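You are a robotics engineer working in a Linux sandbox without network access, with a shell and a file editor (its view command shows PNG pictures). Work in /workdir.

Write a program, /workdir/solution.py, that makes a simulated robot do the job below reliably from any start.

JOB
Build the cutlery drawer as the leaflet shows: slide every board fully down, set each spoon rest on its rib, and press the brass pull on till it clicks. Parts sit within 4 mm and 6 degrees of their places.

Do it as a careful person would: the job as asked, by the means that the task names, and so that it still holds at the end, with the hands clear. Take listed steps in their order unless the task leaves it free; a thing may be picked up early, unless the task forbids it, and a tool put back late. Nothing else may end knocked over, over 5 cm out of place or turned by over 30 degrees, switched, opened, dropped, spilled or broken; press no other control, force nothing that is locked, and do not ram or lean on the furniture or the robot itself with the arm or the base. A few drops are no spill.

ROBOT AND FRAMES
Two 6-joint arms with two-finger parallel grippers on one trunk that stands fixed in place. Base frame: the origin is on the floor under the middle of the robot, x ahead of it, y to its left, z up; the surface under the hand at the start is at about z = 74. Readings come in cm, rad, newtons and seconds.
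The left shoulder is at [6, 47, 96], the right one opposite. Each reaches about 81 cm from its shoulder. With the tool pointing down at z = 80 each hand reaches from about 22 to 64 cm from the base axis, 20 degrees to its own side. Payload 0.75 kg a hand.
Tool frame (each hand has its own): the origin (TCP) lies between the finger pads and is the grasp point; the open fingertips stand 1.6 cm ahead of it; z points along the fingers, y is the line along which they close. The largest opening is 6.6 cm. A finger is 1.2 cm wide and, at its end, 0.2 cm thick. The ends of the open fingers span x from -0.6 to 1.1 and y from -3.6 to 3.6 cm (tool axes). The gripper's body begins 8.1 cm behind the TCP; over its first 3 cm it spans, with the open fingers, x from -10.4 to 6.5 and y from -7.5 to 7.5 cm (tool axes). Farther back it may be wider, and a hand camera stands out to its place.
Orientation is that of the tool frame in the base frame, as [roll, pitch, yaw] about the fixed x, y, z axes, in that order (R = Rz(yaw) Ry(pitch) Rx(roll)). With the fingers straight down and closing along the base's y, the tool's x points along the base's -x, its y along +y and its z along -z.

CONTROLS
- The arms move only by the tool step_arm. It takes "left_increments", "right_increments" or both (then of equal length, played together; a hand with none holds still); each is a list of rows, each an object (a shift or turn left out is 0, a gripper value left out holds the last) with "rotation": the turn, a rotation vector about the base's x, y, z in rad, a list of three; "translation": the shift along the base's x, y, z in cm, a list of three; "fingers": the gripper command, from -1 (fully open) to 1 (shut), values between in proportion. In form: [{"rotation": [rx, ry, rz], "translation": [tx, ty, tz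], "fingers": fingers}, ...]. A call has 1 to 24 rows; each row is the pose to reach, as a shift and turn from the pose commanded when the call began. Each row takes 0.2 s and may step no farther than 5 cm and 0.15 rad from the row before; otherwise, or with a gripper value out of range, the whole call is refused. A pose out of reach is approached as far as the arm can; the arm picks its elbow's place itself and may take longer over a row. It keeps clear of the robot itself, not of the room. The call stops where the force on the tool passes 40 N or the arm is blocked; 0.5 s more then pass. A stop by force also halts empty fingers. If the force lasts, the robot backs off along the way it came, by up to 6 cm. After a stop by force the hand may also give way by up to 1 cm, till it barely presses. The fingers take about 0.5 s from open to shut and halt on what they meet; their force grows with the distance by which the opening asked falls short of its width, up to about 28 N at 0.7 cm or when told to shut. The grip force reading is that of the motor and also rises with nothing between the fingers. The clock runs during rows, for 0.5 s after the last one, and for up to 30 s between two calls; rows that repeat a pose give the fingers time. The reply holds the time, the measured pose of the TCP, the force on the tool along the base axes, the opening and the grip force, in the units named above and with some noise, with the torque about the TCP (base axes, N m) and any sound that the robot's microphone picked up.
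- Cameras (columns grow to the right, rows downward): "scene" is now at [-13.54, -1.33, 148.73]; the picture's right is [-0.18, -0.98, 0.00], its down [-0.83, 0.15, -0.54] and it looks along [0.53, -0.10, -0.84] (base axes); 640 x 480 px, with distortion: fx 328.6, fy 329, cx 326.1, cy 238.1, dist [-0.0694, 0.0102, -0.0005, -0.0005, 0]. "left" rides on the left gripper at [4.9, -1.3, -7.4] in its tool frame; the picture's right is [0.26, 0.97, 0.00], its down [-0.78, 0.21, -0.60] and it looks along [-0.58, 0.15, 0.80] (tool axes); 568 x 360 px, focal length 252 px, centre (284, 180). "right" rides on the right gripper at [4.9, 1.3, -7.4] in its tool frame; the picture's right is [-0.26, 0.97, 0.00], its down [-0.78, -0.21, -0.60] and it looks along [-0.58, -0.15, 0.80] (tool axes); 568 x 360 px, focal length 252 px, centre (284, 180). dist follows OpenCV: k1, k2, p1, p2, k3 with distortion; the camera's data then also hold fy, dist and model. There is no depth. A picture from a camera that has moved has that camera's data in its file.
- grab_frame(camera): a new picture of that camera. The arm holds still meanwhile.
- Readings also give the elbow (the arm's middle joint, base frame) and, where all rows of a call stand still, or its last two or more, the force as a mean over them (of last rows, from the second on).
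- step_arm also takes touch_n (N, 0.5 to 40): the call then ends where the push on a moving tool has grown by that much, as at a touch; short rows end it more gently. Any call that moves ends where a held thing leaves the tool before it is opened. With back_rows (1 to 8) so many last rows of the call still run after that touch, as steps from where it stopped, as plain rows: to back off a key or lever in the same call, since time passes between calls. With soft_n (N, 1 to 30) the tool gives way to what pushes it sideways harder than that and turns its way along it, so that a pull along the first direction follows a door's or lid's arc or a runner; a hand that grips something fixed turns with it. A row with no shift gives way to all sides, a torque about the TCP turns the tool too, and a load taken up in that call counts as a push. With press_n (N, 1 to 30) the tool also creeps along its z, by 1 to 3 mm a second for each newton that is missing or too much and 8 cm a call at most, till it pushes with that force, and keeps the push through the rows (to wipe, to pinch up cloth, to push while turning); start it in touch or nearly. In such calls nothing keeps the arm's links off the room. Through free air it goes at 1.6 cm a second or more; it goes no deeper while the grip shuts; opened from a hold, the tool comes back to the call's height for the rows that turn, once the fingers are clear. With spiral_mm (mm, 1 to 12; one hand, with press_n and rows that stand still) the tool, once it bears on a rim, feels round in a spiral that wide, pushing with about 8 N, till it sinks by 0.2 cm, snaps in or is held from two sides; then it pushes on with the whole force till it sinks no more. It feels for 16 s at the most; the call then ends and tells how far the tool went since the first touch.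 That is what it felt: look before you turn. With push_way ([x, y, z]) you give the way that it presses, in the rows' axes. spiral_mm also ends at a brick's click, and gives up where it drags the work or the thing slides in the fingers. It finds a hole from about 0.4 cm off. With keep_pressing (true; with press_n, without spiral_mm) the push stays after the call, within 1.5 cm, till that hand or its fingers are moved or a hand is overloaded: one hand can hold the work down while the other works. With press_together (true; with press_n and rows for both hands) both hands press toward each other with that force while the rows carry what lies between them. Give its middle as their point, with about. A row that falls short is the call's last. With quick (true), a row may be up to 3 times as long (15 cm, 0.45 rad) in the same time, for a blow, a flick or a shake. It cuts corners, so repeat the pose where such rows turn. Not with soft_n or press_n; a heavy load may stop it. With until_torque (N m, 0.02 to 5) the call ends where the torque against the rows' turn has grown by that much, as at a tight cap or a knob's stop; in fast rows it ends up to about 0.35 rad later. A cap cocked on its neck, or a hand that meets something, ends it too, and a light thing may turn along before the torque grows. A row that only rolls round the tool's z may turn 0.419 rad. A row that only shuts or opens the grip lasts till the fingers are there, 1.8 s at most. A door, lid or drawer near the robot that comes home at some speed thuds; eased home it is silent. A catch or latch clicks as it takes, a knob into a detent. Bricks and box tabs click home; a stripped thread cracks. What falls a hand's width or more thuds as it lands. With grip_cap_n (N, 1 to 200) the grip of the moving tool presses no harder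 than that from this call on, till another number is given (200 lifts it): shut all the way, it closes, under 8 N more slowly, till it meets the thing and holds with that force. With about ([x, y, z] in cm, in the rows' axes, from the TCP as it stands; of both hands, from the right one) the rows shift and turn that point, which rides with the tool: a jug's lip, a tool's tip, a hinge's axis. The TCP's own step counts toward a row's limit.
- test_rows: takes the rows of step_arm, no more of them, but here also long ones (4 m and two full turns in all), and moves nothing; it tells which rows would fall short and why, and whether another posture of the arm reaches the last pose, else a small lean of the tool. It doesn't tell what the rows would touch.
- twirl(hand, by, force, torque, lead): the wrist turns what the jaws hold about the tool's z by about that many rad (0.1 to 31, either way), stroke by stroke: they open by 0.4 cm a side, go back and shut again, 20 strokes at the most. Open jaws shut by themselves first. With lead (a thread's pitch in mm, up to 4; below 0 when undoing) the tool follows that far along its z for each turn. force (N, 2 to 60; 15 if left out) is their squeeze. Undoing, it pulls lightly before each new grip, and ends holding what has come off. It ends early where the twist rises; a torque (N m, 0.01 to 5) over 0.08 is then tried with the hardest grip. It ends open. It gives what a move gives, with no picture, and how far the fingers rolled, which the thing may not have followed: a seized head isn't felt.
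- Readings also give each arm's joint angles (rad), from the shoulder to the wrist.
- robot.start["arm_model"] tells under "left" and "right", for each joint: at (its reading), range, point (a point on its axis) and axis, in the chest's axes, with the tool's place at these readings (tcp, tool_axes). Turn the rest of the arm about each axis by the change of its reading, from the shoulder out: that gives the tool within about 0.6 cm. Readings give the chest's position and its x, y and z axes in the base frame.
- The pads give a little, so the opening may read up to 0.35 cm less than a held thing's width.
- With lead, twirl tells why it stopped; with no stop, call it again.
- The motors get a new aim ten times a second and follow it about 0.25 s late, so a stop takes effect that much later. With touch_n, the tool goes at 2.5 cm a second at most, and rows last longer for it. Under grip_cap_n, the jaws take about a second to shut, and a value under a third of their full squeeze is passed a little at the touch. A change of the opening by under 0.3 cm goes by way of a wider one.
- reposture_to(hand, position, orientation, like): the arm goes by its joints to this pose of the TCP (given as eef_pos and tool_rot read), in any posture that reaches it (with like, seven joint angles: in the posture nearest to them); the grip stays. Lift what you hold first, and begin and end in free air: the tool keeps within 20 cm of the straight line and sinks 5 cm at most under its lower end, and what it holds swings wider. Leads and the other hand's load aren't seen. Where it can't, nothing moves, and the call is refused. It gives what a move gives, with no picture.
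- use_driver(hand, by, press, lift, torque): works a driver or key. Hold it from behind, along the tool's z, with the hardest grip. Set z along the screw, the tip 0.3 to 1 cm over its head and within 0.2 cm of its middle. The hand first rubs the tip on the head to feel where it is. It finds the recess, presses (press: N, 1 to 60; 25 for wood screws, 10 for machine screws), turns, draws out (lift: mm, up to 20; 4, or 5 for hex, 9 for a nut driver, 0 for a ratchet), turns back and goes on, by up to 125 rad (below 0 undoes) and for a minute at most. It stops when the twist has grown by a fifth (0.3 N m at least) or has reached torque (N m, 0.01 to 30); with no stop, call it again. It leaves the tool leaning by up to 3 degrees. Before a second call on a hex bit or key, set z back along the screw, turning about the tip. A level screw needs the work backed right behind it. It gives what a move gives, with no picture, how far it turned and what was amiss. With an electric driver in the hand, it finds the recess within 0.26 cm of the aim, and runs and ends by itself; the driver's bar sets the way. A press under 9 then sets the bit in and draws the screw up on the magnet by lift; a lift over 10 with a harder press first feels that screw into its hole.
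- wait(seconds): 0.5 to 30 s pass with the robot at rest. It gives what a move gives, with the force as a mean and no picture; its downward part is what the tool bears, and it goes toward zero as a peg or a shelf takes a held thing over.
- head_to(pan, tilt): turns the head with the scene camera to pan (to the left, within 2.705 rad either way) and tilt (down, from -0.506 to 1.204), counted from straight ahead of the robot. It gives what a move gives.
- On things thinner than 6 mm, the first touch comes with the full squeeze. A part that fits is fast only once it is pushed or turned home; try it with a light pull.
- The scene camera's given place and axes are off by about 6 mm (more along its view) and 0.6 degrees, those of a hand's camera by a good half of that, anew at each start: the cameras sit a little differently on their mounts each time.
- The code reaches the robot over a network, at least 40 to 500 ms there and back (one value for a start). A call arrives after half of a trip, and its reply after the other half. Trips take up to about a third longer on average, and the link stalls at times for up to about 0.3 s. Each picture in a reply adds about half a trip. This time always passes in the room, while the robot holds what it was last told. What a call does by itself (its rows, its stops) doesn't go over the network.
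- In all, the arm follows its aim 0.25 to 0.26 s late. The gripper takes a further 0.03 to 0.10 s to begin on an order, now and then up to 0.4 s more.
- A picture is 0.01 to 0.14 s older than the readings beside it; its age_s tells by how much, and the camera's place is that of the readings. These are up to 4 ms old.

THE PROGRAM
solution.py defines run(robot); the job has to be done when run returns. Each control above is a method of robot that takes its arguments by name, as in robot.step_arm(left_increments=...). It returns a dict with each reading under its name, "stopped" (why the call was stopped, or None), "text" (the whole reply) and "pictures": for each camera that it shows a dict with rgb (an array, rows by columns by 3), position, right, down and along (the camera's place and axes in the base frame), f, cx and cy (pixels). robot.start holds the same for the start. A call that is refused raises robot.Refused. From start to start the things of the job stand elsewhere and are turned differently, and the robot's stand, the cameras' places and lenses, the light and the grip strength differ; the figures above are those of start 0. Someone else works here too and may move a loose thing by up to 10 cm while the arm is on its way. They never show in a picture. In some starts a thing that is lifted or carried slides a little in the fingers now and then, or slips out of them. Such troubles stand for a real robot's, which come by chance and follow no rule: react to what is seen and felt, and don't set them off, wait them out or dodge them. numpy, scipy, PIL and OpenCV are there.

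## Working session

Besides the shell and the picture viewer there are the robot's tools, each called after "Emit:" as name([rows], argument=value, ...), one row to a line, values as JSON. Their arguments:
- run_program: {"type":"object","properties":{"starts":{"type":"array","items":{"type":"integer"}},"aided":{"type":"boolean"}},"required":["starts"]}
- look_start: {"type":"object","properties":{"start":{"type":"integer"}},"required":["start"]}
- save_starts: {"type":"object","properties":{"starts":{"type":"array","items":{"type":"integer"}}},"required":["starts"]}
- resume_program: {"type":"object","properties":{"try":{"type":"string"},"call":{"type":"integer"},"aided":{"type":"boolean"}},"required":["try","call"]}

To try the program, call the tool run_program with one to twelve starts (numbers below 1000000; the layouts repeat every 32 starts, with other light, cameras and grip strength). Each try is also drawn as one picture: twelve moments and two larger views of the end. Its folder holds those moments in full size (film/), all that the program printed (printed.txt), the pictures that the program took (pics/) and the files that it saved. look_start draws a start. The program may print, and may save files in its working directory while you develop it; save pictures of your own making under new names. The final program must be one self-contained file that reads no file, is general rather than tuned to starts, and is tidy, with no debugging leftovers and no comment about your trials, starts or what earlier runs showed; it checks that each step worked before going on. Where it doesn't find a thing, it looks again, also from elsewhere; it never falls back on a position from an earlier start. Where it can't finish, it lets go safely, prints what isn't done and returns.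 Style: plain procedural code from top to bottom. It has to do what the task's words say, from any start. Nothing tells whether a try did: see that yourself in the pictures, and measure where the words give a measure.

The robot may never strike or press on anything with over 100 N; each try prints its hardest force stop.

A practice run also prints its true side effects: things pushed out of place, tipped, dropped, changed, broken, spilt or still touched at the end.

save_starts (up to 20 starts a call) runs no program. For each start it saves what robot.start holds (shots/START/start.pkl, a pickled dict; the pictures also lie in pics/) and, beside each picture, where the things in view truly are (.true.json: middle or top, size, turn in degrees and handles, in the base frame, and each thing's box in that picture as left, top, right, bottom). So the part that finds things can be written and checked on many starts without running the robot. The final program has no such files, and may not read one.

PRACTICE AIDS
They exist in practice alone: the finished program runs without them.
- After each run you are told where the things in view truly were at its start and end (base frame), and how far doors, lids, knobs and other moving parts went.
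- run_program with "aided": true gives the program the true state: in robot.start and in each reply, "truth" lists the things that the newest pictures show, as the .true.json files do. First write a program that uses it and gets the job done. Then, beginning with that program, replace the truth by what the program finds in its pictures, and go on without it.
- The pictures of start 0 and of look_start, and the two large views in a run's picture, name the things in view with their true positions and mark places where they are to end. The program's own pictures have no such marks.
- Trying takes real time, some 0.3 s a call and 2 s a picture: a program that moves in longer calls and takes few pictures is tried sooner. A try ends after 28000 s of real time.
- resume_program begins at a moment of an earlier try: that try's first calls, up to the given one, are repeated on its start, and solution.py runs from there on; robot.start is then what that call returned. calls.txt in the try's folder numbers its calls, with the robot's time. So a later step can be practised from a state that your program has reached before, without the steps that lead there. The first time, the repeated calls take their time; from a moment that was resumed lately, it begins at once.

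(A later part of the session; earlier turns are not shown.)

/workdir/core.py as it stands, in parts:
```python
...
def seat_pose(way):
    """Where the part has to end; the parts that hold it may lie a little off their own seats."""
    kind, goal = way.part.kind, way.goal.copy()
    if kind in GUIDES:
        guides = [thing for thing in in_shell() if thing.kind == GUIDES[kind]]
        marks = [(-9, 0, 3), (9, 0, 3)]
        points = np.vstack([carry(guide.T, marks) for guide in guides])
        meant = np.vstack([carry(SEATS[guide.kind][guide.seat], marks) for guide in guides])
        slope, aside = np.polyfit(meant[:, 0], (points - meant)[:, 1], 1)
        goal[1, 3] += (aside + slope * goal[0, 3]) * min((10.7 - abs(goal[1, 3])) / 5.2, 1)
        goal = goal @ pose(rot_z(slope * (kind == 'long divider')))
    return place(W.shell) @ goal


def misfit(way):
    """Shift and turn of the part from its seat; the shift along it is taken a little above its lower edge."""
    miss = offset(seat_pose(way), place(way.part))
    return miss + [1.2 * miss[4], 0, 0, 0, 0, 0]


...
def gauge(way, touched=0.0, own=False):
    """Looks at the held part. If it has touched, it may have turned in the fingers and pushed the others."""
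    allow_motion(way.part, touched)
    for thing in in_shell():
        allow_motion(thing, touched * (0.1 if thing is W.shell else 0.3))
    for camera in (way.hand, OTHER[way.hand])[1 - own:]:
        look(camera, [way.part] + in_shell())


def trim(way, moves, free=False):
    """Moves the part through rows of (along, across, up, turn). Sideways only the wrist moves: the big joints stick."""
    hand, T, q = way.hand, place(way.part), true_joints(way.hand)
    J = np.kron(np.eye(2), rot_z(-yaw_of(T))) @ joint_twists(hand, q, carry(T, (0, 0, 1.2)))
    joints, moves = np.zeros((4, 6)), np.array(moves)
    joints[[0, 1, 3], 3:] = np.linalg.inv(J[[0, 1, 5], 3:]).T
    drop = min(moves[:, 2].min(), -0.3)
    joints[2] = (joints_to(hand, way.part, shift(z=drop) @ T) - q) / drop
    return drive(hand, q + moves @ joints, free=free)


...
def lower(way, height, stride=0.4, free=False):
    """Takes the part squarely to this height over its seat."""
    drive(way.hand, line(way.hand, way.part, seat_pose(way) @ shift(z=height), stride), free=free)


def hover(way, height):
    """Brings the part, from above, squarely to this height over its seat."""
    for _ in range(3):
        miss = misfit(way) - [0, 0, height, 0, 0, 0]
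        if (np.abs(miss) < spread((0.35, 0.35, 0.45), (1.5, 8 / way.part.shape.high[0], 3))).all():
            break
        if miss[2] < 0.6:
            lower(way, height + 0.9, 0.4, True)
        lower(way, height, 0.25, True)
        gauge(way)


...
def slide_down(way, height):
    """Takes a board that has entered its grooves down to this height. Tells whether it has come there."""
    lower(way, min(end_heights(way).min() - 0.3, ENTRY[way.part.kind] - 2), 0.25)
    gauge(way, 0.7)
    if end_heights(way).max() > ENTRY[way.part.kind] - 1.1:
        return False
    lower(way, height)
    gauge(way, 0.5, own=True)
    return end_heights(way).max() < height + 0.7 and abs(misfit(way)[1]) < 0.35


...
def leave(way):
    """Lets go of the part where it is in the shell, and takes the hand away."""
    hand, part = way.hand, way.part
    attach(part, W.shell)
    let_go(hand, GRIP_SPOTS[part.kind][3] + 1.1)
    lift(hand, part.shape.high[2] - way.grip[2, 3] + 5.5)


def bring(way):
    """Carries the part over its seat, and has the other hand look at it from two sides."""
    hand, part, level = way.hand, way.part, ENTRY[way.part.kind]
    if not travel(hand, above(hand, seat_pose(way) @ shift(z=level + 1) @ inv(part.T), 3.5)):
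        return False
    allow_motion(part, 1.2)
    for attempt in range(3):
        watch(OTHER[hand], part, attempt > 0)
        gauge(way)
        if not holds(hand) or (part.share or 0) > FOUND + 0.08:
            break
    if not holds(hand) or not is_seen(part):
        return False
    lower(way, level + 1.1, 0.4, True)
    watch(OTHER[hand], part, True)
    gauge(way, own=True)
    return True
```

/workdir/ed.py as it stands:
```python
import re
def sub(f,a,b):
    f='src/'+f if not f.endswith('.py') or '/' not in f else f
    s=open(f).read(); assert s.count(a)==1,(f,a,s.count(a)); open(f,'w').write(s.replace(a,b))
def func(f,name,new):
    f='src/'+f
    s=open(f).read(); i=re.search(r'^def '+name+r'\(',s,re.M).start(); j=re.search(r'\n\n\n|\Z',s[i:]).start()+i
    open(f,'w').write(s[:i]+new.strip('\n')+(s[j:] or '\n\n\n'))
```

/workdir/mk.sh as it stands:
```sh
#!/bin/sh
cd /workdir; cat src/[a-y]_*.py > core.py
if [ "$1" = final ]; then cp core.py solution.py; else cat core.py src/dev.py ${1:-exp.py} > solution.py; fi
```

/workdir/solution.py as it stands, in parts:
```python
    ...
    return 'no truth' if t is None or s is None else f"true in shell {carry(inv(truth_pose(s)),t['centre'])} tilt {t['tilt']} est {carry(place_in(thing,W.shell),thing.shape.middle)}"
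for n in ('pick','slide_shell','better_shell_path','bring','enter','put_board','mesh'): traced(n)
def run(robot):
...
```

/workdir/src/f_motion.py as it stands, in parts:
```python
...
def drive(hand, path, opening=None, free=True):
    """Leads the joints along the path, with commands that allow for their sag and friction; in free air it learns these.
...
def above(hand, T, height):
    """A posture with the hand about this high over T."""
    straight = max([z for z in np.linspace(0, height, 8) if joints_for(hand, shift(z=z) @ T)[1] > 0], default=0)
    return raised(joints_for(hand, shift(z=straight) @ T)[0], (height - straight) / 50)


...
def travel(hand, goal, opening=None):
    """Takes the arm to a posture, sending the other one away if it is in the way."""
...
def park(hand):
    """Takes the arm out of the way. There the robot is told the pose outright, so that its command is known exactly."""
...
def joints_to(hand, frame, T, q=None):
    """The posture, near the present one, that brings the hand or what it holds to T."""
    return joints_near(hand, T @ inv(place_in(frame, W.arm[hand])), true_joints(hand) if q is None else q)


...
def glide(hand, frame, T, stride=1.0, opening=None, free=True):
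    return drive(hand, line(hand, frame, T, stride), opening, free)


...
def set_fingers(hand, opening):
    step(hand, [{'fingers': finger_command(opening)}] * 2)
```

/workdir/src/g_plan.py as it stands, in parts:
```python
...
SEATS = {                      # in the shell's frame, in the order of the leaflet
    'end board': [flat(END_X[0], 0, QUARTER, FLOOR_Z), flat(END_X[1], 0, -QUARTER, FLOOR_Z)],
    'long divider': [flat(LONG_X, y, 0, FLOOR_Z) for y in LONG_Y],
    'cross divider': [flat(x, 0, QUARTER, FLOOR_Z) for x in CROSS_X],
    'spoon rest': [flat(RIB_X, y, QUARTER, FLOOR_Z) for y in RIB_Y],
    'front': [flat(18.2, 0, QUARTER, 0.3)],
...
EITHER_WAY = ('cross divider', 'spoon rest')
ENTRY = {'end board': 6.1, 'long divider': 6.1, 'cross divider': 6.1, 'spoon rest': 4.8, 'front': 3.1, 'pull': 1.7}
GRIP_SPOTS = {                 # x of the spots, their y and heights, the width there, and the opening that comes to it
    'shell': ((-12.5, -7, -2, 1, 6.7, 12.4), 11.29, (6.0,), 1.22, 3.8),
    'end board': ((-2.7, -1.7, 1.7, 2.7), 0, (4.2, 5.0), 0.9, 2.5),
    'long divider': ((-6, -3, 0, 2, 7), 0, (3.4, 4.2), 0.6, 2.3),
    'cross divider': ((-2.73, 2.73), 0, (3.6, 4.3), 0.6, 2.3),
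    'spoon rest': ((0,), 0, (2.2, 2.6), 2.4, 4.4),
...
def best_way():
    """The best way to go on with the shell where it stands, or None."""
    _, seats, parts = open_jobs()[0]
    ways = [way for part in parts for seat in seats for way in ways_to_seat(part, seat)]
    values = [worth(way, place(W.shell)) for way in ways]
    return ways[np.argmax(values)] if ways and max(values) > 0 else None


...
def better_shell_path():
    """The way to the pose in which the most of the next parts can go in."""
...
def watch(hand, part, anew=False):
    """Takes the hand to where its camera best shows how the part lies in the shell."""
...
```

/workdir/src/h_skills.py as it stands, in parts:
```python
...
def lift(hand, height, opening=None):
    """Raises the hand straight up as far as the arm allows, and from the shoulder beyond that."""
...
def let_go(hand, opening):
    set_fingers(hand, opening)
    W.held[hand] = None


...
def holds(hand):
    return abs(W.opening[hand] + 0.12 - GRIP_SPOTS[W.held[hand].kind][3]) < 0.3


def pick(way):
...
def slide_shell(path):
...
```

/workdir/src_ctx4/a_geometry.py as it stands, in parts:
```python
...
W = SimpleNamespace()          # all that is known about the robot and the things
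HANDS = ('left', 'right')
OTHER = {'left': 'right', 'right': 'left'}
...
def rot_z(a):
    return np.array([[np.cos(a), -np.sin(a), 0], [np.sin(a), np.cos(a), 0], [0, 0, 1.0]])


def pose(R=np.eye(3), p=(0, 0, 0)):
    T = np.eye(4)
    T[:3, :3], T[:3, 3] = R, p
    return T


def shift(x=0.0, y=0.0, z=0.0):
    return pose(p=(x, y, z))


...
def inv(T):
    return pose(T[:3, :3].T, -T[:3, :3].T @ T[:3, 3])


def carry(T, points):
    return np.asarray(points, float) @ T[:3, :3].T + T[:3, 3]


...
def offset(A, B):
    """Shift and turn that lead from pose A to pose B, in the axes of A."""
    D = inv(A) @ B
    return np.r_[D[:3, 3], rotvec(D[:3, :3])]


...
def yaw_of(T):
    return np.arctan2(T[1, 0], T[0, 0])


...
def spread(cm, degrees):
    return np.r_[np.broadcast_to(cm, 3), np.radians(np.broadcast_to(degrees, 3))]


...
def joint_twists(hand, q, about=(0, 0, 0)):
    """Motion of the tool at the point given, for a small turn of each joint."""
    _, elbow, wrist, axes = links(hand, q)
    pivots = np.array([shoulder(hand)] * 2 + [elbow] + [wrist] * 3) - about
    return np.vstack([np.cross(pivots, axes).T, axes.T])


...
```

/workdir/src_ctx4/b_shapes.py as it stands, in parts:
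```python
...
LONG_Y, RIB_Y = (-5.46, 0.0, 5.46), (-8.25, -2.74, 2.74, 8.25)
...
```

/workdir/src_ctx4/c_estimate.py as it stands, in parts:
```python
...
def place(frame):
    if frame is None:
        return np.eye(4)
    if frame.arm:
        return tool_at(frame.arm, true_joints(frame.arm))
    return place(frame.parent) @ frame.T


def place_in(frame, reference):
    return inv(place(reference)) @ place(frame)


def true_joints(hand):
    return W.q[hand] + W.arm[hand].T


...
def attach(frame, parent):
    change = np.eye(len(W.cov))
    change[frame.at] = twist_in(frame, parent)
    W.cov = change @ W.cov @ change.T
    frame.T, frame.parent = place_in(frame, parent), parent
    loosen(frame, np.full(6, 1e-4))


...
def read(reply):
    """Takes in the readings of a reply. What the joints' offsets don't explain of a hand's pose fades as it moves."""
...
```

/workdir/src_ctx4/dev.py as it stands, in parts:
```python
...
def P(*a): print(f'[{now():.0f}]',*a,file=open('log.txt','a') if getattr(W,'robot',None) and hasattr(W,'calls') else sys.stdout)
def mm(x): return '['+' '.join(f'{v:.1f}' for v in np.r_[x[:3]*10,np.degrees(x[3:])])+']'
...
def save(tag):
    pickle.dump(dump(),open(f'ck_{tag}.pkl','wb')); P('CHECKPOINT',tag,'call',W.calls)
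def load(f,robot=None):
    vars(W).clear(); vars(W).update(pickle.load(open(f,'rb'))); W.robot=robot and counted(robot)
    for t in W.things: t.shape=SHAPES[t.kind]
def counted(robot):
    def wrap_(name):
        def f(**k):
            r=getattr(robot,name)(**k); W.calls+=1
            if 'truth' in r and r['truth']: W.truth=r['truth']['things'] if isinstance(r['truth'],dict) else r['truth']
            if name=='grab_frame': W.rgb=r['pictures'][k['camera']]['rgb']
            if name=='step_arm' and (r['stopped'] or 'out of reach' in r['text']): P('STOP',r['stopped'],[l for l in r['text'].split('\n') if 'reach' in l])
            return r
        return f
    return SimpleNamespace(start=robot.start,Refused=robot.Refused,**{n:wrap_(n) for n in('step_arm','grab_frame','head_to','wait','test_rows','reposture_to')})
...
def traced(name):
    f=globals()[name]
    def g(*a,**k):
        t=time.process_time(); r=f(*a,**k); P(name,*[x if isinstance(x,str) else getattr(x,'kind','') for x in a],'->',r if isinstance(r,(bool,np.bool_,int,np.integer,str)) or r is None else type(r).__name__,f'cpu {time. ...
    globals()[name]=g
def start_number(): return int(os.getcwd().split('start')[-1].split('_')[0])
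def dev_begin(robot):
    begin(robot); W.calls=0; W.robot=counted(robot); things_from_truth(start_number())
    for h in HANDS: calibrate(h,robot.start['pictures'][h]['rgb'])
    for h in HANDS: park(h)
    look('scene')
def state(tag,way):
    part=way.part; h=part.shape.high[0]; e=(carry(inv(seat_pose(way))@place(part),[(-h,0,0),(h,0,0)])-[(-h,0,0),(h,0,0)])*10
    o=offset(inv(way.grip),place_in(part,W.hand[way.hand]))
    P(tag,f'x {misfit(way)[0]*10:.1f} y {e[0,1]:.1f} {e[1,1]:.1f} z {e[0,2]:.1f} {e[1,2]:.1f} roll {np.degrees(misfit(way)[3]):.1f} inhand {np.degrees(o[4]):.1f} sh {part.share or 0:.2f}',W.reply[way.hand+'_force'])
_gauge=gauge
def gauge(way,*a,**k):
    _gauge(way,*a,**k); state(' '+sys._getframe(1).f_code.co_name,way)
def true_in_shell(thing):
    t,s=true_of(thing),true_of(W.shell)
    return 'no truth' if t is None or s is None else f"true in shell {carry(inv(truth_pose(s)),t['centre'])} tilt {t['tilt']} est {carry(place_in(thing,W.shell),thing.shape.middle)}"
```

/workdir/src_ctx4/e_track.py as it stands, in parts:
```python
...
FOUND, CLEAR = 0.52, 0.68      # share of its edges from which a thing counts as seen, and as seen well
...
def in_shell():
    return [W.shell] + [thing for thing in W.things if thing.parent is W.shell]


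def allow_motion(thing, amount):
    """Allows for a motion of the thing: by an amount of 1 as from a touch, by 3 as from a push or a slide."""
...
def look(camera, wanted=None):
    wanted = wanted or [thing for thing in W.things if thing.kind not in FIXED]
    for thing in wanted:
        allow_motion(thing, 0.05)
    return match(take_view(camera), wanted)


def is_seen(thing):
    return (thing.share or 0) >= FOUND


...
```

View /workdir/v/a.png

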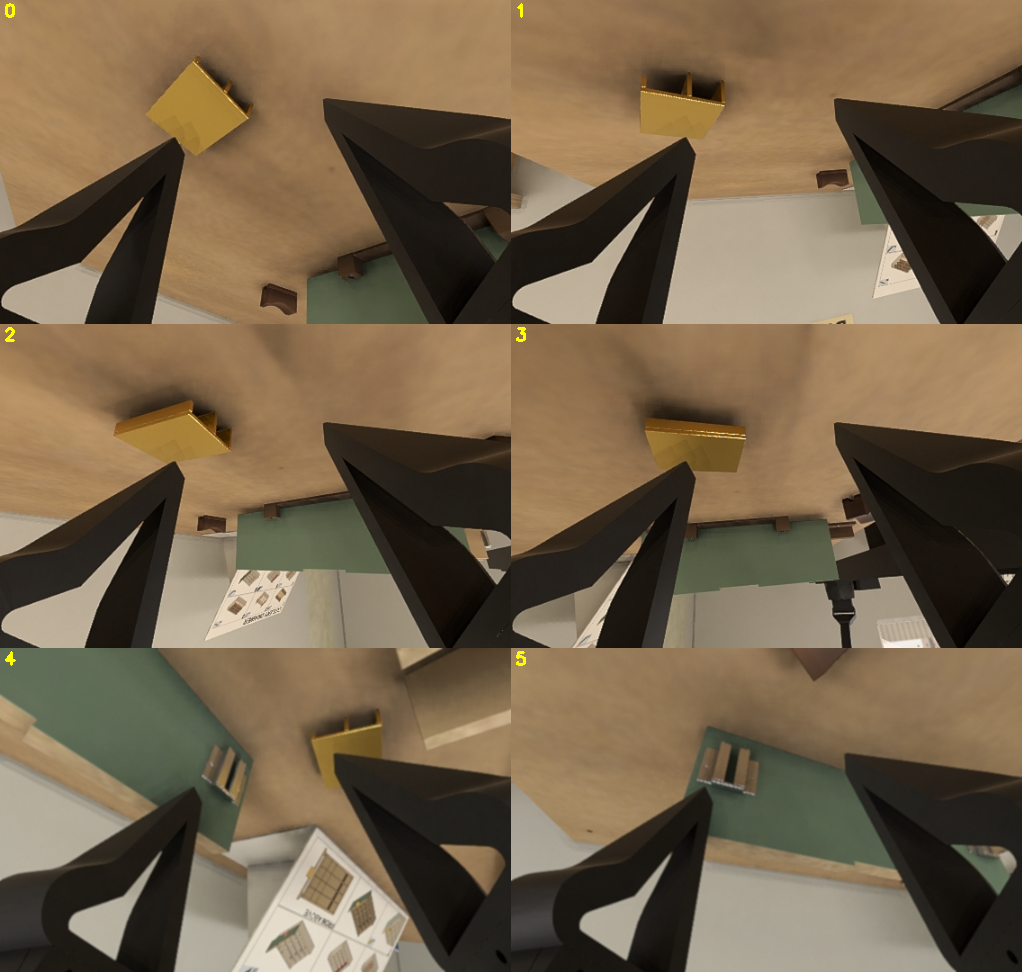

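```bash
cd /workdir; cat > src/i_seat.py <<'E'
# ------------------------------------------------------------------ leading a part to its seat

GUIDES = {'long divider': 'end board', 'cross divider': 'long divider', 'spoon rest': 'long divider'}


def seated(kind):
    return [thing for thing in W.things if thing.kind == kind and thing.seat is not None]


def seat_pose(way):
    """Where the part has to end; the parts that hold it may lie a little off their own seats."""
    kind, goal = way.part.kind, way.goal.copy()
    if kind == 'pull':
        return place(seated('front')[0]) @ inv(SEATS['front'][0]) @ goal
    if kind in GUIDES:
        guides, marks = seated(GUIDES[kind]), [(-9, 0, 3), (9, 0, 3)]
        points = np.vstack([carry(guide.T, marks) for guide in guides])
        meant = np.vstack([carry(SEATS[guide.kind][guide.seat], marks) for guide in guides])
        slope, aside = np.polyfit(meant[:, 0], (points - meant)[:, 1], 1)
        goal[1, 3] += (aside + slope * goal[0, 3]) * min((10.7 - abs(goal[1, 3])) / 5.2, 1)
        goal = goal @ pose(rot_z(slope * (kind == 'long divider')))
    return place(W.shell) @ goal


def standoff(way):
    """How far along and across the part comes down beside its seat, so as to pass the tabs or a wall."""
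    if way.part.kind == 'spoon rest' and abs(way.goal[1, 3]) > LONG_Y[2]:
        return -0.45 * np.sign(way.goal[1, 3] * way.goal[1, 0]), 0
    return 0, -0.7 * (way.part.kind == 'front')


def misfit(way):
    """Shift and turn of the part from its seat; the shift along it is taken a little above its lower edge."""
    miss = offset(seat_pose(way), place(way.part))
    return miss + [1.2 * miss[4], 0, 0, 0, 0, 0]


def end_heights(way):
    half = way.part.shape.high[0]
    return carry(inv(seat_pose(way)) @ place(way.part), [(-half, 0, 0), (half, 0, 0)])[:, 2]


def gauge(way, touched=0.0, own=False):
    """Looks at the held part. If it has touched, it may have turned in the fingers and pushed the others."""
    allow_motion(way.part, touched)
    for thing in in_shell():
        allow_motion(thing, touched * (0.1 if thing is W.shell else 0.3))
    for camera in (way.hand, OTHER[way.hand])[1 - own:]:
        look(camera, [way.part] + in_shell())


def trim(way, moves, free=False):
    """Moves the part through rows of (along, across, up, turn). Sideways only the wrist moves: the big joints stick."""
    hand, T, q = way.hand, place(way.part), true_joints(way.hand)
    J = np.kron(np.eye(2), rot_z(-yaw_of(T))) @ joint_twists(hand, q, carry(T, (0, 0, 1.2)))
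    joints, moves = np.zeros((4, 6)), np.array(moves)
    joints[[0, 1, 3], 3:] = np.linalg.inv(J[[0, 1, 5], 3:]).T
    drop = min(moves[:, 2].min(), -0.3)
    joints[2] = (joints_to(hand, way.part, shift(z=drop) @ T) - q) / drop
    return drive(hand, q + moves @ joints, free=free)


def ramp(move, count):
    return np.outer(np.arange(1, count + 1) / count, move)


def wave(count, period):
    return np.sin(2 * np.pi * np.arange(1, count + 1) / period)


def lower(way, height, stride=0.4, free=False, aside=(0, 0)):
    """Takes the part squarely to this height over its seat."""
    glide(way.hand, way.part, seat_pose(way) @ shift(*aside, height), stride, free=free)


def hover(way, height, aside):
    """Brings the part, from above, squarely to this height over its seat."""
    for _ in range(3):
        miss = misfit(way) - [*aside, height, 0, 0, 0]
        if (np.abs(miss) < spread((0.35, 0.35, 0.45), (1.5, min(8 / way.part.shape.high[0], 1.5), 3))).all():
            break
        if miss[2] < 0.6:
            lower(way, height + 0.9, 0.4, True, aside)
        lower(way, height, 0.25, True, aside)
        gauge(way)


def sink(way, level, swings, aside=(0, 0)):
    """Lowers the part slowly past a level at which it may catch, swinging it by so much along, across and at its ends."""
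    top, (along, across, ends), count = min(level + 0.3, misfit(way)[2]), swings, 36
    start = np.r_[aside, top, 0] - misfit(way)[[0, 1, 2, 5]]
    rows = start + np.c_[along * wave(count, 18), across * wave(count, 12), np.linspace(0, level - 0.45 - top, count),
                         ends / way.part.shape.high[0] * wave(count, 12)]
    trim(way, np.vstack([ramp(start, int(abs(start[2]) / 0.2) + 2), rows, rows[-1] + ramp([0, 0, -0.45, 0], 4)]))
    gauge(way, 1)
    return end_heights(way).max() < level - 0.45


def centre(way, tolerance):
    """Sets a part midway between the ends of its play."""
    for _ in range(5):
        miss = misfit(way)[0]
        if abs(miss) < tolerance:
            break
        trim(way, ramp([-miss, 0, 0, 0], 2))
        gauge(way, 0.2)


def withdraw(way, height):
    """Takes the part up to this height over its seat for another try."""
    glide(way.hand, way.part, shift(z=height - end_heights(way).min()) @ place(way.part), 0.4)
    gauge(way, 0.7)


# ------------------------------------------------------------------ putting each kind of part in

def enter(way, level, aside):
    """Lowers both ends of a board past the mouths of their grooves."""
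    half = way.part.shape.high[0]
    sink(way, level, (0, 0, 0.25), aside)
    for _ in range(3):
        heights, miss = end_heights(way) - level, misfit(way)
        side = np.sign(heights[0] - heights[1])
        astray = miss[1] + side * half * miss[5]
        if heights.max() < -0.5 or heights.min() > -0.35 or heights.min() < -0.2 * half or abs(astray) > 0.3:
            break
        swing = 0.15 / half * wave(24, 12) - miss[5] / 2
        pushed = ramp([0.15 * side - miss[0], -astray / 2, 0, 0], 6)[np.arange(24).clip(0, 5)]
        trim(way, pushed + np.c_[np.linspace(0, 0.1 * side, 24), -side * half * swing, np.linspace(0, -0.4, 24), swing])
        gauge(way, 1)
    return end_heights(way).max() < level - 0.5


def slide_down(way, height):
    """Takes a board that has entered its grooves down to this height. Tells whether it has come there."""
    lower(way, min(end_heights(way).min() - 0.3, ENTRY[way.part.kind] - 2), 0.25)
    gauge(way, 0.7)
    if end_heights(way).max() > ENTRY[way.part.kind] - 1.1:
        return False
    lower(way, height)
    gauge(way, 0.5, own=True)
    return end_heights(way).max() < height + 0.7 and abs(misfit(way)[1]) < 0.35


def put_board(way, aside):
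    if not enter(way, ENTRY[way.part.kind], aside) or not slide_down(way, 0.55):
        return False
    centre(way, 0.035 if way.part.kind == 'long divider' else 0.07)
    trim(way, ramp([0, 0, -misfit(way)[2], 0], 4))
    return True


def put_cross(way, aside):
    """Into the grooves of the walls, then into the slots of the long dividers, then with its own slots over these."""
    if not enter(way, ENTRY[way.part.kind], aside):
        return False
    for level in (4.8, 2.4):
        for _ in range(2):
            if end_heights(way).min() > level + 0.9:
                lower(way, level + 0.5, 0.3)
            if end_heights(way).max() < level - 0.45 or sink(way, level, (0.2, 0.1, 0.05)):
                break
        else:
            return False
    lower(way, -0.2, 0.3)
    gauge(way, 0.5)
    return end_heights(way).max() < 0.5


def put_rest(way, aside):
    """In between the long dividers, then over its rib."""
    if not sink(way, ENTRY['spoon rest'], (0.15, 0, 0), aside):
        return False
    lower(way, 1.4, 0.3)
    watch(OTHER[way.hand], way.part)
    gauge(way, 0.5, own=True)
    for attempt in range(4):
        if misfit(way)[2] > 2.5:
            break
        sink(way, 0.6, (0, 0.12, 0), aside * attempt)
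        if misfit(way)[2] < 0.25:
            return True
        withdraw(way, 1.6)
    return False


def put_front(way, aside):
    """With its channels against the ends of the walls, then down over the tabs."""
    trim(way, ramp([aside[0], 0.1, 0, 0] - misfit(way)[[0, 1, 2, 5]] * [1, 1, 0, 1], 6))
    gauge(way, 0.3)
    if not sink(way, ENTRY['front'], (0.15, 0, 0), aside + [0, 0.1]):
        return False
    if abs(misfit(way)[1]) + abs(misfit(way)[5]) * 11 > 0.35:
        return False
    lower(way, -0.2, 0.25)
    gauge(way, 0.5, own=True)
    return end_heights(way).max() < 0.4


def put_pull(way, aside):
    """Its legs over the front's edge, as far as a light push takes them."""
    sink(way, ENTRY['pull'], (0, 0.1, 0), aside)
    if misfit(way)[2] > ENTRY['pull'] - 0.15 or abs(misfit(way)[1]) > 0.15:
        return False
    centre(way, 0.04)
    return True


PUT = {'end board': put_board, 'long divider': put_board, 'cross divider': put_cross, 'spoon rest': put_rest,
       'front': put_front, 'pull': put_pull}


def put_in(way):
    level = ENTRY[way.part.kind]
    for attempt in range(8):
        hover(way, level + 1, standoff(way))
        if PUT[way.part.kind](way, W.random.normal(size=2) * 0.04 * min(attempt, 3)):
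            return True
        withdraw(way, level + 1.8)
        if attempt % 2:
            watch(OTHER[way.hand], way.part, anew=True)
            gauge(way)
    return False


def leave(way):
    """Lets go of the part where it is in the shell, and takes the hand away."""
    hand, part = way.hand, way.part
    attach(part, W.shell)
    let_go(hand, GRIP_SPOTS[part.kind][3] + 1.1)
    lift(hand, max(8.7 - place_in(W.hand[hand], W.shell)[2, 3], 0) + 4)


def bring(way):
    """Carries the part over its seat, and has the other hand look at it from two sides."""
    hand, part, level = way.hand, way.part, ENTRY[way.part.kind]
    T = seat_pose(way) @ shift(*standoff(way), level + 1) @ inv(part.T)
    if not travel(hand, above(hand, T, max(3.5, 9.5 - level - way.goal[2, 3]))):
        return False
    allow_motion(part, 1.2)
    for attempt in range(3):
        watch(OTHER[hand], part, attempt > 0)
        gauge(way)
        if not holds(hand) or (part.share or 0) > FOUND + 0.08:
            break
    if not holds(hand) or not is_seen(part):
        return False
    lower(way, level + 1.1, 0.4, True, standoff(way))
    watch(OTHER[hand], part, True)
    gauge(way, own=True)
    return True


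E
python - <<'E'
from ed import *
sub('g_plan.py',"'front': 3.1, 'pull': 1.7}","'front': 3.1, 'pull': 1.4}")
sub('dev.py',"for n in ('pick','slide_shell','better_shell_path','bring','enter','put_board','mesh'): traced(n)","for n in ('pick','slide_shell','better_shell_path','bring','enter','put_in','leave'): traced(n)")
sub('dev.py',"    _gauge(way,*a,**k); state(' '+sys._getframe(1).f_code.co_name,way)","    _gauge(way,*a,**k); state(' '+sys._getframe(1).f_code.co_name+'<'+sys._getframe(2).f_code.co_name[:9],way)")
sub('dev.py',"            return r\n        return f","            if name!='grab_frame' and any(w in r['text'].lower() for w in('click','thud','sound','crack')): P('SOUND',[l for l in r['text'].split('\\n') if any(w in l.lower() for w in('click','thud','sound','crack'))],[k for k in r if 'sound' in k])\n            return r\n        return f")
E
cat > exp.py <<'E'
def parts(n0,n1):
    t0=time.time()
    for n in range(n0,n1):
        for h in HANDS: park(h)
        look('scene')
        way=None if n in (0,5) else best_way()
        for _ in range(4):
            if way: break
            path=better_shell_path()
            if path is None: P('NO PATH'); return
            slide_shell(path); P('SHELL',place(W.shell)[:2,3],np.degrees(yaw_of(place(W.shell))),'goal',path[-1][:2,3],np.degrees(yaw_of(path[-1])))
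            way=best_way()
        P('WAY',way.part.kind,way.hand,way.seat,way.grip[:3,2:].T.ravel(),'real',int(time.time()-t0)); W.way=way
        if not (pick(way) and bring(way)): return
        save(f'{n}b')
        if not put_in(way): return
        save(f'{n}c')
        leave(way); part=way.part; part.seat=way.seat; part.home=inv(place(W.shell))@seat_pose(way)
        allow_motion(part,1)
        set_fingers(way.hand,6.6)
        for c in HANDS: look(c,in_shell())
        P('DONE',mm(misfit(way)),true_in_shell(part)); save(str(n))
def run(robot):
    load('/workdir/runs/026_start20/ck_5.pkl',robot); read(robot.start)
    parts(6,13)
E
./mk.sh; grep CHECK runs/026_start20/log.txt; python -c "import solution"
```

```text
[122] CHECKPOINT 0 call 65
[207] CHECKPOINT 1 call 107
[280] CHECKPOINT 2 call 148
[362] CHECKPOINT 3 call 190
[436] CHECKPOINT 4 call 227
[634] CHECKPOINT 5 call 344Traceback (most recent call last):
  File "<stdin>", line 3, in <module>
  File "/workdir/ed.py", line 4, in sub
    s=open(f).read(); assert s.count(a)==1,(f,a,s.count(a)); open(f,'w').write(s.replace(a,b))
                             ^^^^^^^^^^^^^
AssertionError: ('src/dev.py', "for n in ('pick','slide_shell','better_shell_path','bring','enter','put_board','mesh'): traced(n)", 0)
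```

```bash
cd /workdir; grep -n "traced(n)" src/dev.py exp.py; python - <<'E'
from ed import *
open('src/dev.py','a').write("for n in ('pick','slide_shell','better_shell_path','bring','enter','put_in','leave'): traced(n)\n")
sub('dev.py',"    _gauge(way,*a,**k); state(' '+sys._getframe(1).f_code.co_name,way)","    _gauge(way,*a,**k); state(' '+sys._getframe(1).f_code.co_name+'<'+sys._getframe(2).f_code.co_name[:9],way)")
sub('dev.py',"            return r\n        return f","            if name!='grab_frame' and any(w in r['text'].lower() for w in('click','thud','sound','crack')): P('SOUND',[l for l in r['text'].split('\\n') if any(w in l.lower() for w in('click','thud','sound','crack'))],[k for k in r if 'sound' in k])\n            return r\n        return f")
E
./mk.sh; python -c "import solution"; tail -3 src/dev.py | cut -c1-150
```

```text
    t,s=true_of(thing),true_of(W.shell)
    return 'no truth' if t is None or s is None else f"true in shell {carry(inv(truth_pose(s)),t['centre'])} tilt {t['tilt']} est {carry(place_in(thin
for n in ('pick','slide_shell','better_shell_path','bring','enter','put_in','leave'): traced(n)
```

Emit:
resume_program(try="026_start20", call=344, aided=true)

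```text
start 20: the program ran to its end; ended at 1069 s after 153 calls; force stops 0; side effects: cutlery cross1 is still touched; picture: runs/027_start20/film.png
truly, at the start (base frame, cm): drawer shell middle [41.4, -2.5, 77.5], turned -1.0 degrees; grooved end board middle [39.5, 36.5, 77.6], turned -90.0 degrees; grooved end board middle [39.5, 32.5, 77.6], turned -90.0 degrees; long divider middle [39.5, 28.5, 77.0], turned 0.0 degrees; long divider middle [39.5, 24.7, 77.0], turned 0.0 degrees; long divider middle [39.5, 20.9, 77.0], turned 0.0 degrees; cross divider middle [42.5, -30.0, 77.0], turned -90.0 degrees; cross divider middle [42.5, -33.8, 77.0], turned -90.0 degrees; spoon rest middle [36.8, -61.6, 75.3], turned -46.0 degrees; spoon rest middle [44.2, -51.1, 75.3], turned 154.0 degrees; spoon rest middle [64.0, -24.8, 75.3], turned -165.0 degrees; spoon rest middle [60.9, -46.5, 75.3], turned -142.0 degrees; drawer front middle [42.5, -38.5, 78.8], turned -90.0 degrees; edge pull middle [37.3, -54.4, 74.8], turned -118.0 degrees
truly, at the end (base frame, cm): drawer shell middle [33.8, -9.8, 77.5], turned -90.0 degrees; grooved end board middle [63.1, -0.6, 74.4], turned 161.0 degrees; grooved end board middle [33.6, 6.1, 77.9], turned -90.0 degrees; long divider middle [32.8, -9.4, 77.3], turned -93.0 degrees; long divider middle [39.2, -9.4, 77.3], turned -90.0 degrees; long divider middle [28.7, -9.5, 77.3], turned -88.0 degrees; cross divider middle [33.3, -12.9, 82.6], turned -93.0 degrees; cross divider middle [33.8, -19.1, 85.9], turned -90.0 degrees; spoon rest middle [36.8, -61.6, 75.3], turned -46.0 degrees; spoon rest middle [64.0, -24.8, 75.3], turned -165.0 degrees; spoon rest middle [60.9, -46.5, 75.3], turned -142.0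 degrees; drawer front middle [42.5, -38.5, 78.8], turned -90.0 degrees; edge pull middle [37.3, -54.4, 74.8], turned -118.0 degrees; drawer leaflet middle [76.3, 1.7, 87.3], turned -98.0 degrees
```

```bash
cd /workdir; head -20 runs/027_start20/log.txt | cut -c1-150; ls runs/027_start20 | head -8; python -c "
import cv2; i=cv2.imread('runs/027_start20/film.png'); print(i.shape); cv2.imwrite('v/a.png',cv2.resize(i,None,fx=1100/i.shape[1],fy=1100/i.shape[1],interpolation=cv2.INTER_AREA))"; grep -n "^3[34][0-9] " runs/026_start20/calls.txt | tail -8;  grep -n "^3[34][0-9] " runs/027_start20/calls.txt | tail -8; head -3 runs/027_start20/calls.txt
```

```text
[644]   look#350 scene S76 E17 E57 L30 L46 L47 C40 C82 r95 r81 r70 r86 F79 P98 s2.4
[644] WAY cross divider right 1 [ 0.    0.   -1.    2.73  0.    4.3 ] real 8
[649]   look#352 right S95 E11 C92 r92 F96 s3.0
[652]   look#354 right S105 E7 C75 r89 F100 s2.3
[658]   look#358 right S97 E7 C81 r97 F110 s1.7
[658] pick  -> True cpu 2.0
[671]   look#362 left C93 S43 E27 L25 L28 L15 s0.5
[671]  bring<g x 1.4 y -1.8 -1.7 z 105.3 104.1 roll 0.1 inhand -0.1 sh 0.93 [1.0, 0.3, -2.2]
[686]   look#366 right C51 S69 E11 L16 L61 C13 s4.6
[686]   look#367 left C85 S50 E6 L16 L108 L10 C17 s3.0
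[686]  bring<g x -1.3 y -2.7 3.5 z 73.4 72.9 roll -0.6 inhand 0.1 sh 0.85 [-0.1, 0.4, 0.1]
[686] bring  -> True cpu 7.7
[686] CHECKPOINT 6b call 367
[699]   look#371 left C70 S53 E11 L13 L116 L8 C18 s3.3
[699]  sink<enter x -2.9 y 3.1 3.4 z 62.4 47.8 roll -0.7 inhand 4.2 sh 0.70 [-2.7, -2.9, -0.1]
[699] enter    -> False cpu 1.3
[704]   look#373 left C92 S50 E9 L15 L102 L10 C17 s0.8
[704]  withdraw<put_in x -1.8 y 4.3 4.5 z 93.2 79.5 roll -0.4 inhand 4.2 sh 0.92 [4.5, 3.6, -0.1]
[708]   look#375 left C85 S51 E3 L18 L108 L8 C16 s0.9
[708]  hover<put_in x -0.8 y 0.4 -0.1 z 71.4 70.5 roll -0.1 inhand 4.3 sh 0.85 [1.0, 1.4, -2.5]
calls.txt
ck_6b.pkl
film
film.png
log.txt
look0350.pkl
look0352.pkl
look0354.pkl
(1000, 1280, 3)
337:337 624.7 s grab_frame
338:338 627.8 s step_arm
339:339 627.9 s grab_frame
340:340 629.4 s step_arm
341:341 632.2 s step_arm
342:342 633.7 s step_arm
343:343 633.7 s grab_frame
344:344 634.1 s grab_frame
342:342 632.0 s step_arm
343:343 632.1 s grab_frame
344:344 632.5 s grab_frame
345:345 636.0 s step_arm
346:346 638.0 s step_arm
347:347 638.8 s reposture_to
348:348 643.3 s step_arm
349:349 644.1 s reposture_to
1 5.5 s step_arm
2 6.3 s reposture_to
3 8.9 s step_arm
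```

View /workdir/v/a.png

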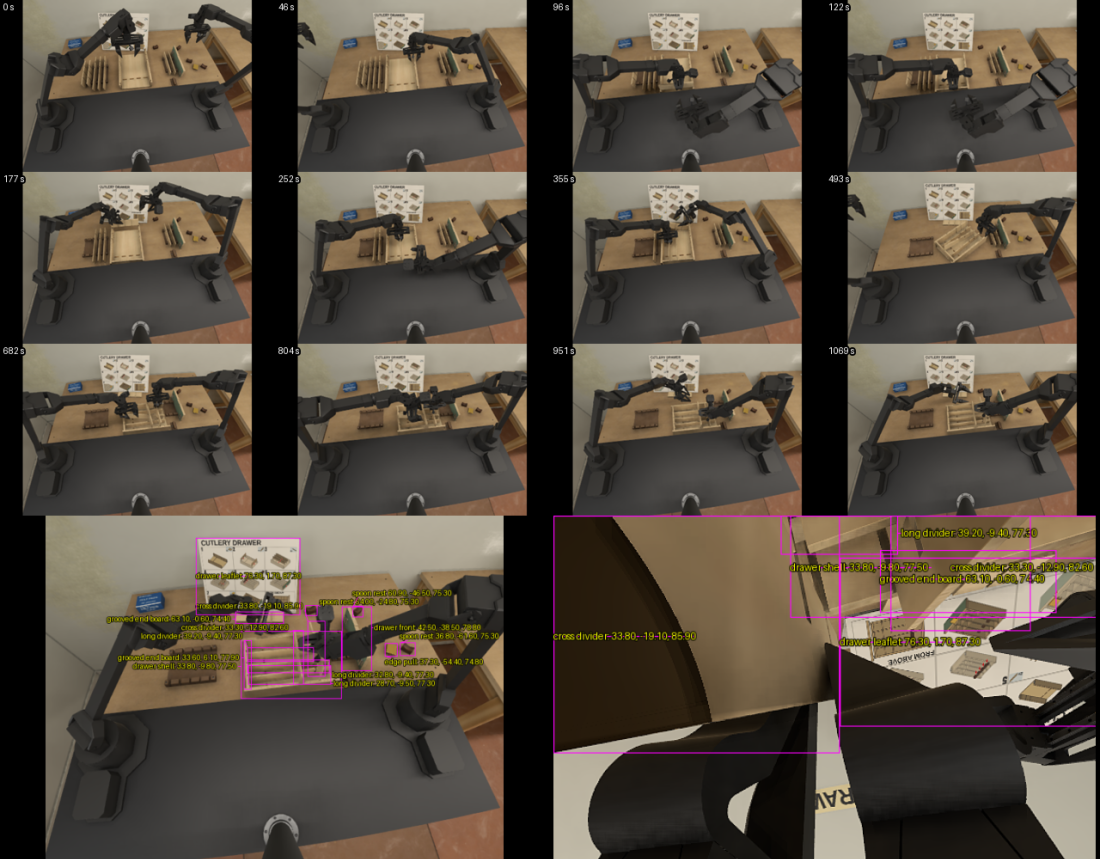

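```bash
cd /workdir; python - <<'E'
s=open('exp.py').read(); i=s.index('def run(robot)')
open('exp.py','w').write(s[:i]+'''def run(robot):
    dev_begin(robot)
    if start_number()//32==1:
        for k in ('end board','long divider','cross divider','spoon rest'): del SEATS[k]
        parts(11,13)
    else: parts(0,13)
''')
E
./mk.sh
```

```text
(no output)
```

Emit:
run_program(starts=[20,0,33,36,39,8], aided=true)

```text
start 20: the program ran to its end; ended at 1070 s after 483 calls; force stops 0; side effects: none; picture: runs/028_start20/film.png
truly, at the start (base frame, cm): drawer shell middle [41.4, -2.5, 77.5], turned -1.0 degrees; grooved end board middle [39.5, 36.5, 77.6], turned -90.0 degrees; grooved end board middle [39.5, 32.5, 77.6], turned -90.0 degrees; long divider middle [39.5, 28.5, 77.0], turned 0.0 degrees; long divider middle [39.5, 24.7, 77.0], turned 0.0 degrees; long divider middle [39.5, 20.9, 77.0], turned 0.0 degrees; cross divider middle [42.5, -30.0, 77.0], turned -90.0 degrees; cross divider middle [42.5, -33.8, 77.0], turned -90.0 degrees; spoon rest middle [36.8, -61.6, 75.3], turned -46.0 degrees; spoon rest middle [44.2, -51.1, 75.3], turned 154.0 degrees; spoon rest middle [64.0, -24.8, 75.3], turned -165.0 degrees; spoon rest middle [60.9, -46.5, 75.3], turned -142.0 degrees; drawer front middle [42.5, -38.5, 78.8], turned -90.0 degrees; edge pull middle [37.3, -54.4, 74.8], turned -118.0 degrees
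truly, at the end (base frame, cm): drawer shell middle [40.3, -11.7, 77.5], turned -16.0 degrees; grooved end board middle [25.0, -7.2, 77.9], turned -16.0 degrees; grooved end board middle [54.9, -15.8, 77.9], turned 164.0 degrees; long divider middle [41.5, -6.2, 77.3], turned -16.0 degrees; long divider middle [40.0, -11.5, 77.3], turned -16.0 degrees; long divider middle [38.5, -16.8, 77.3], turned -16.0 degrees; cross divider middle [44.0, -12.7, 77.3], turned -16.0 degrees; cross divider middle [49.3, -14.2, 77.3], turned -16.0 degrees; spoon rest middle [29.1, -16.8, 76.2], turned -16.0 degrees; spoon rest middle [30.6, -11.6, 76.2], turned -16.0 degrees; spoon rest middle [64.0, -24.8, 75.3], turned -165.0 degrees; spoon rest middle [32.1, -6.3, 76.2], turned -16.0 degrees; drawer front middle [42.5, -38.5, 78.8], turned -90.0 degrees; edge pull middle [37.3, -54.4, 74.8], turned -118.0 degrees

start 0: the program ran to its end; ended at 1257 s after 648 calls; force stops 0; side effects: none; picture: runs/028_start0/film.png
truly, at the start (base frame, cm): drawer shell middle [37.2, -4.5, 77.5], turned 90.0 degrees; grooved end board middle [39.5, 36.5, 77.6], turned -90.0 degrees; grooved end board middle [39.5, 32.5, 77.6], turned -90.0 degrees; long divider middle [39.5, 28.5, 77.0], turned 0.0 degrees; long divider middle [39.5, 24.7, 77.0], turned 0.0 degrees; long divider middle [39.5, 20.9, 77.0], turned 0.0 degrees; cross divider middle [42.5, -30.0, 77.0], turned -90.0 degrees; cross divider middle [42.5, -33.8, 77.0], turned -90.0 degrees; spoon rest middle [51.9, -57.3, 75.3], turned -171.0 degrees; spoon rest middle [67.3, -43.2, 75.3], turned 27.0 degrees; spoon rest middle [62.1, -29.1, 75.3], turned 55.0 degrees; spoon rest middle [27.3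, -26.3, 75.3], turned 30.0 degrees; drawer front middle [42.5, -38.5, 78.8], turned -90.0 degrees; edge pull middle [31.3, -48.7, 74.8], turned -25.0 degrees
truly, at the end (base frame, cm): drawer shell middle [39.9, -5.1, 77.5], turned 130.0 degrees; grooved end board middle [50.1, -17.4, 77.9], turned 130.0 degrees; grooved end board middle [30.1, 6.5, 77.9], turned -50.0 degrees; long divider middle [44.3, -1.9, 77.3], turned 130.0 degrees; long divider middle [35.9, -8.9, 77.3], turned 130.0 degrees; long divider middle [40.1, -5.4, 77.3], turned 130.0 degrees; cross divider middle [37.4, -2.2, 77.3], turned 130.0 degrees; cross divider middle [33.9, 2.0, 77.3], turned -50.0 degrees; spoon rest middle [48.0, -10.5, 76.2], turned 130.0 degrees; spoon rest middle [67.3, -43.2, 75.3], turned 27.0 degrees; spoon rest middle [52.3, -7.0, 76.2], turned 130.0 degrees; spoon rest middle [43.9, -14.0, 76.2], turned 130.0 degrees; drawer front middle [42.5, -38.5, 78.8], turned -90.0 degrees; edge pull middle [31.3, -48.7, 74.8], turned -25.0 degrees

start 33: the program ran to its end; ended at 164 s after 82 calls; force stops 0; side effects: none; picture: runs/028_start33/film.png
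truly, at the start (base frame, cm): drawer shell middle [40.8, 1.0, 77.5], turned 92.0 degrees; grooved end board middle [39.5, 36.5, 77.6], turned -90.0 degrees; grooved end board middle [39.5, 32.5, 77.6], turned -90.0 degrees; long divider middle [39.5, 28.5, 77.0], turned 0.0 degrees; long divider middle [39.5, 24.7, 77.0], turned 0.0 degrees; long divider middle [39.5, 20.9, 77.0], turned 0.0 degrees; cross divider middle [42.5, -30.0, 77.0], turned -90.0 degrees; cross divider middle [42.5, -33.8, 77.0], turned -90.0 degrees; spoon rest middle [63.7, -34.6, 75.3], turned 120.0 degrees; spoon rest middle [57.9, -48.1, 75.3], turned 152.0 degrees; spoon rest middle [23.0, -39.0, 75.3], turned -40.0 degrees; spoon rest middle [39.0, -48.1, 75.3], turned -171.0 degrees; drawer front middle [42.5, -38.5, 78.8], turned -90.0 degrees; edge pull middle [51.3, -21.2, 74.8], turned -1.0 degrees; drawer leaflet middle [73.7, -7.1, 87.3], turned -94.0 degrees
truly, at the end (base frame, cm): drawer shell middle [34.3, -9.4, 77.5], turned 96.0 degrees; grooved end board middle [39.5, 36.5, 77.6], turned -90.0 degrees; grooved end board middle [39.5, 32.5, 77.6], turned -90.0 degrees; long divider middle [39.5, 28.5, 77.0], turned 0.0 degrees; long divider middle [39.5, 24.7, 77.0], turned 0.0 degrees; long divider middle [39.5, 20.9, 77.0], turned 0.0 degrees; cross divider middle [42.5, -30.0, 77.0], turned -90.0 degrees; cross divider middle [42.5, -33.8, 77.0], turned -90.0 degrees; spoon rest middle [63.7, -34.6, 75.3], turned 120.0 degrees; spoon rest middle [57.9, -48.1, 75.3], turned 152.0 degrees; spoon rest middle [23.0, -39.0, 75.3], turned -40.0 degrees; spoon rest middle [39.0, -48.1, 75.3], turned -171.0 degrees; drawer front middle [32.5, 8.4, 78.3], turned 96.0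 degrees; edge pull middle [51.3, -21.2, 74.8], turned -1.0 degrees

start 36: the program ran to its end; ended at 156 s after 82 calls; force stops 0; side effects: none; picture: runs/028_start36/film.png
truly, at the start (base frame, cm): drawer shell middle [44.8, -2.1, 77.5], turned -94.0 degrees; grooved end board middle [39.5, 36.5, 77.6], turned -90.0 degrees; grooved end board middle [39.5, 32.5, 77.6], turned -90.0 degrees; long divider middle [39.5, 28.5, 77.0], turned 0.0 degrees; long divider middle [39.5, 24.7, 77.0], turned 0.0 degrees; long divider middle [39.5, 20.9, 77.0], turned 0.0 degrees; cross divider middle [42.5, -30.0, 77.0], turned -90.0 degrees; cross divider middle [42.5, -33.8, 77.0], turned -90.0 degrees; spoon rest middle [35.2, -45.6, 75.3], turned -64.0 degrees; spoon rest middle [64.6, -37.0, 75.3], turned 83.0 degrees; spoon rest middle [34.7, -58.6, 75.3], turned 130.0 degrees; spoon rest middle [52.7, -49.6, 75.3], turned -45.0 degrees; drawer front middle [42.5, -38.5, 78.8], turned -90.0 degrees; edge pull middle [24.2, -21.4, 74.8], turned -129.0 degrees; drawer leaflet middle [73.8, -3.6, 87.3], turned -99.0 degrees
truly, at the end (base frame, cm): drawer shell middle [44.8, -2.1, 77.5], turned -94.0 degrees; grooved end board middle [39.5, 36.5, 77.6], turned -90.0 degrees; grooved end board middle [39.5, 32.5, 77.6], turned -90.0 degrees; long divider middle [39.5, 28.5, 77.0], turned 0.0 degrees; long divider middle [39.5, 24.7, 77.0], turned 0.0 degrees; long divider middle [39.5, 20.9, 77.0], turned 0.0 degrees; cross divider middle [42.5, -30.0, 77.0], turned -90.0 degrees; cross divider middle [42.5, -33.8, 77.0], turned -90.0 degrees; spoon rest middle [35.2, -45.6, 75.3], turned -64.0 degrees; spoon rest middle [64.6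, -37.0, 75.3], turned 83.0 degrees; spoon rest middle [34.7, -58.6, 75.3], turned 130.0 degrees; spoon rest middle [52.7, -49.6, 75.3], turned -45.0 degrees; drawer front middle [43.6, -19.9, 78.3], turned -94.0 degrees; edge pull middle [43.5, -21.4, 81.7], turned -94.0 degrees; drawer leaflet middle [73.8, -3.6, 87.3], turned -99.0 degrees

start 39: the program ran to its end; ended at 305 s after 138 calls; force stops 0; side effects: none; picture: runs/028_start39/film.png
truly, at the start (base frame, cm): drawer shell middle [34.8, -0.8, 77.5], turned -100.0 degrees; grooved end board middle [39.5, 36.5, 77.6], turned -90.0 degrees; grooved end board middle [39.5, 32.5, 77.6], turned -90.0 degrees; long divider middle [39.5, 28.5, 77.0], turned 0.0 degrees; long divider middle [39.5, 24.7, 77.0], turned 0.0 degrees; long divider middle [39.5, 20.9, 77.0], turned 0.0 degrees; cross divider middle [42.5, -30.0, 77.0], turned -90.0 degrees; cross divider middle [42.5, -33.8, 77.0], turned -90.0 degrees; spoon rest middle [35.1, -56.5, 75.3], turned -173.0 degrees; spoon rest middle [55.3, -47.6, 75.3], turned -76.0 degrees; spoon rest middle [29.9, -49.9, 75.3], turned -121.0 degrees; spoon rest middle [48.2, -47.6, 75.3], turned 18.0 degrees; drawer front middle [42.5, -38.5, 78.8], turned -90.0 degrees; edge pull middle [29.2, -24.7, 74.8], turned -26.0 degrees; drawer leaflet middle [76.0, -2.7, 87.3], turned -88.0 degrees
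truly, at the end (base frame, cm): drawer shell middle [34.8, -0.3, 77.5], turned -101.0 degrees; grooved end board middle [39.5, 36.5, 77.6], turned -90.0 degrees; grooved end board middle [39.5, 32.5, 77.6], turned -90.0 degrees; long divider middle [39.5, 28.5, 77.0], turned 0.0 degrees; long divider middle [39.5, 24.7, 77.0], turned 0.0 degrees; long divider middle [39.5, 20.9, 77.0], turned 0.0 degrees; cross divider middle [42.5, -30.0, 77.0], turned -90.0 degrees; cross divider middle [42.5, -33.8, 77.0], turned -90.0 degrees; spoon rest middle [35.1, -56.5, 75.3], turned -173.0 degrees; spoon rest middle [55.3, -47.6, 75.3], turned -76.0 degrees; spoon rest middle [29.9, -49.9, 75.3], turned -121.0 degrees; spoon rest middle [48.2, -47.6, 75.3], turned 18.0 degrees; drawer front middle [31.3, -17.9, 78.3], turned -101.0 degrees; edge pull middle [31.6, -17.5, 81.7], turned -102.0 degrees

start 8: the program ran to its end; ended at 1279 s after 659 calls; force stops 0; side effects: none; picture: runs/028_start8/film.png
truly, at the start (base frame, cm): drawer shell middle [51.3, -5.0, 77.5], turned 90.0 degrees; grooved end board middle [49.5, 36.5, 77.6], turned -90.0 degrees; grooved end board middle [49.5, 32.5, 77.6], turned -90.0 degrees; long divider middle [49.5, 28.5, 77.0], turned 0.0 degrees; long divider middle [49.5, 24.7, 77.0], turned 0.0 degrees; long divider middle [49.5, 20.9, 77.0], turned 0.0 degrees; cross divider middle [52.5, -30.0, 77.0], turned -90.0 degrees; cross divider middle [52.5, -33.8, 77.0], turned -90.0 degrees; spoon rest middle [67.0, -48.5, 75.3], turned -99.0 degrees; spoon rest middle [38.3, -49.6, 75.3], turned -63.0 degrees; spoon rest middle [59.9, -44.8, 75.3], turned 101.0 degrees; spoon rest middle [58.9, -54.9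, 75.3], turned -152.0 degrees; drawer front middle [52.5, -38.5, 78.8], turned -90.0 degrees; edge pull middle [47.0, -46.6, 74.8], turned -1.0 degrees
truly, at the end (base frame, cm): drawer shell middle [40.5, -6.9, 77.5], turned 123.0 degrees; grooved end board middle [32.2, 5.8, 77.9], turned -57.0 degrees; grooved end board middle [49.0, -20.4, 77.9], turned 123.0 degrees; long divider middle [40.6, -7.3, 77.3], turned 123.0 degrees; long divider middle [45.2, -4.4, 77.3], turned 123.0 degrees; long divider middle [36.0, -10.2, 77.3], turned 122.0 degrees; cross divider middle [38.4, -3.8, 77.3], turned -57.0 degrees; cross divider middle [35.4, 0.9, 77.3], turned -57.0 degrees; spoon rest middle [52.4, -10.4, 76.2], turned -58.0 degrees; spoon rest middle [47.8, -13.4, 76.2], turned 123.0 degrees; spoon rest middle [59.9, -44.8, 75.3], turned 101.0 degrees; spoon rest middle [43.2, -16.3, 76.2], turned 122.0 degrees; drawer front middle [52.5, -38.5, 78.8], turned -90.0 degrees; edge pull middle [47.0, -46.6, 74.8], turned -1.0 degrees
```

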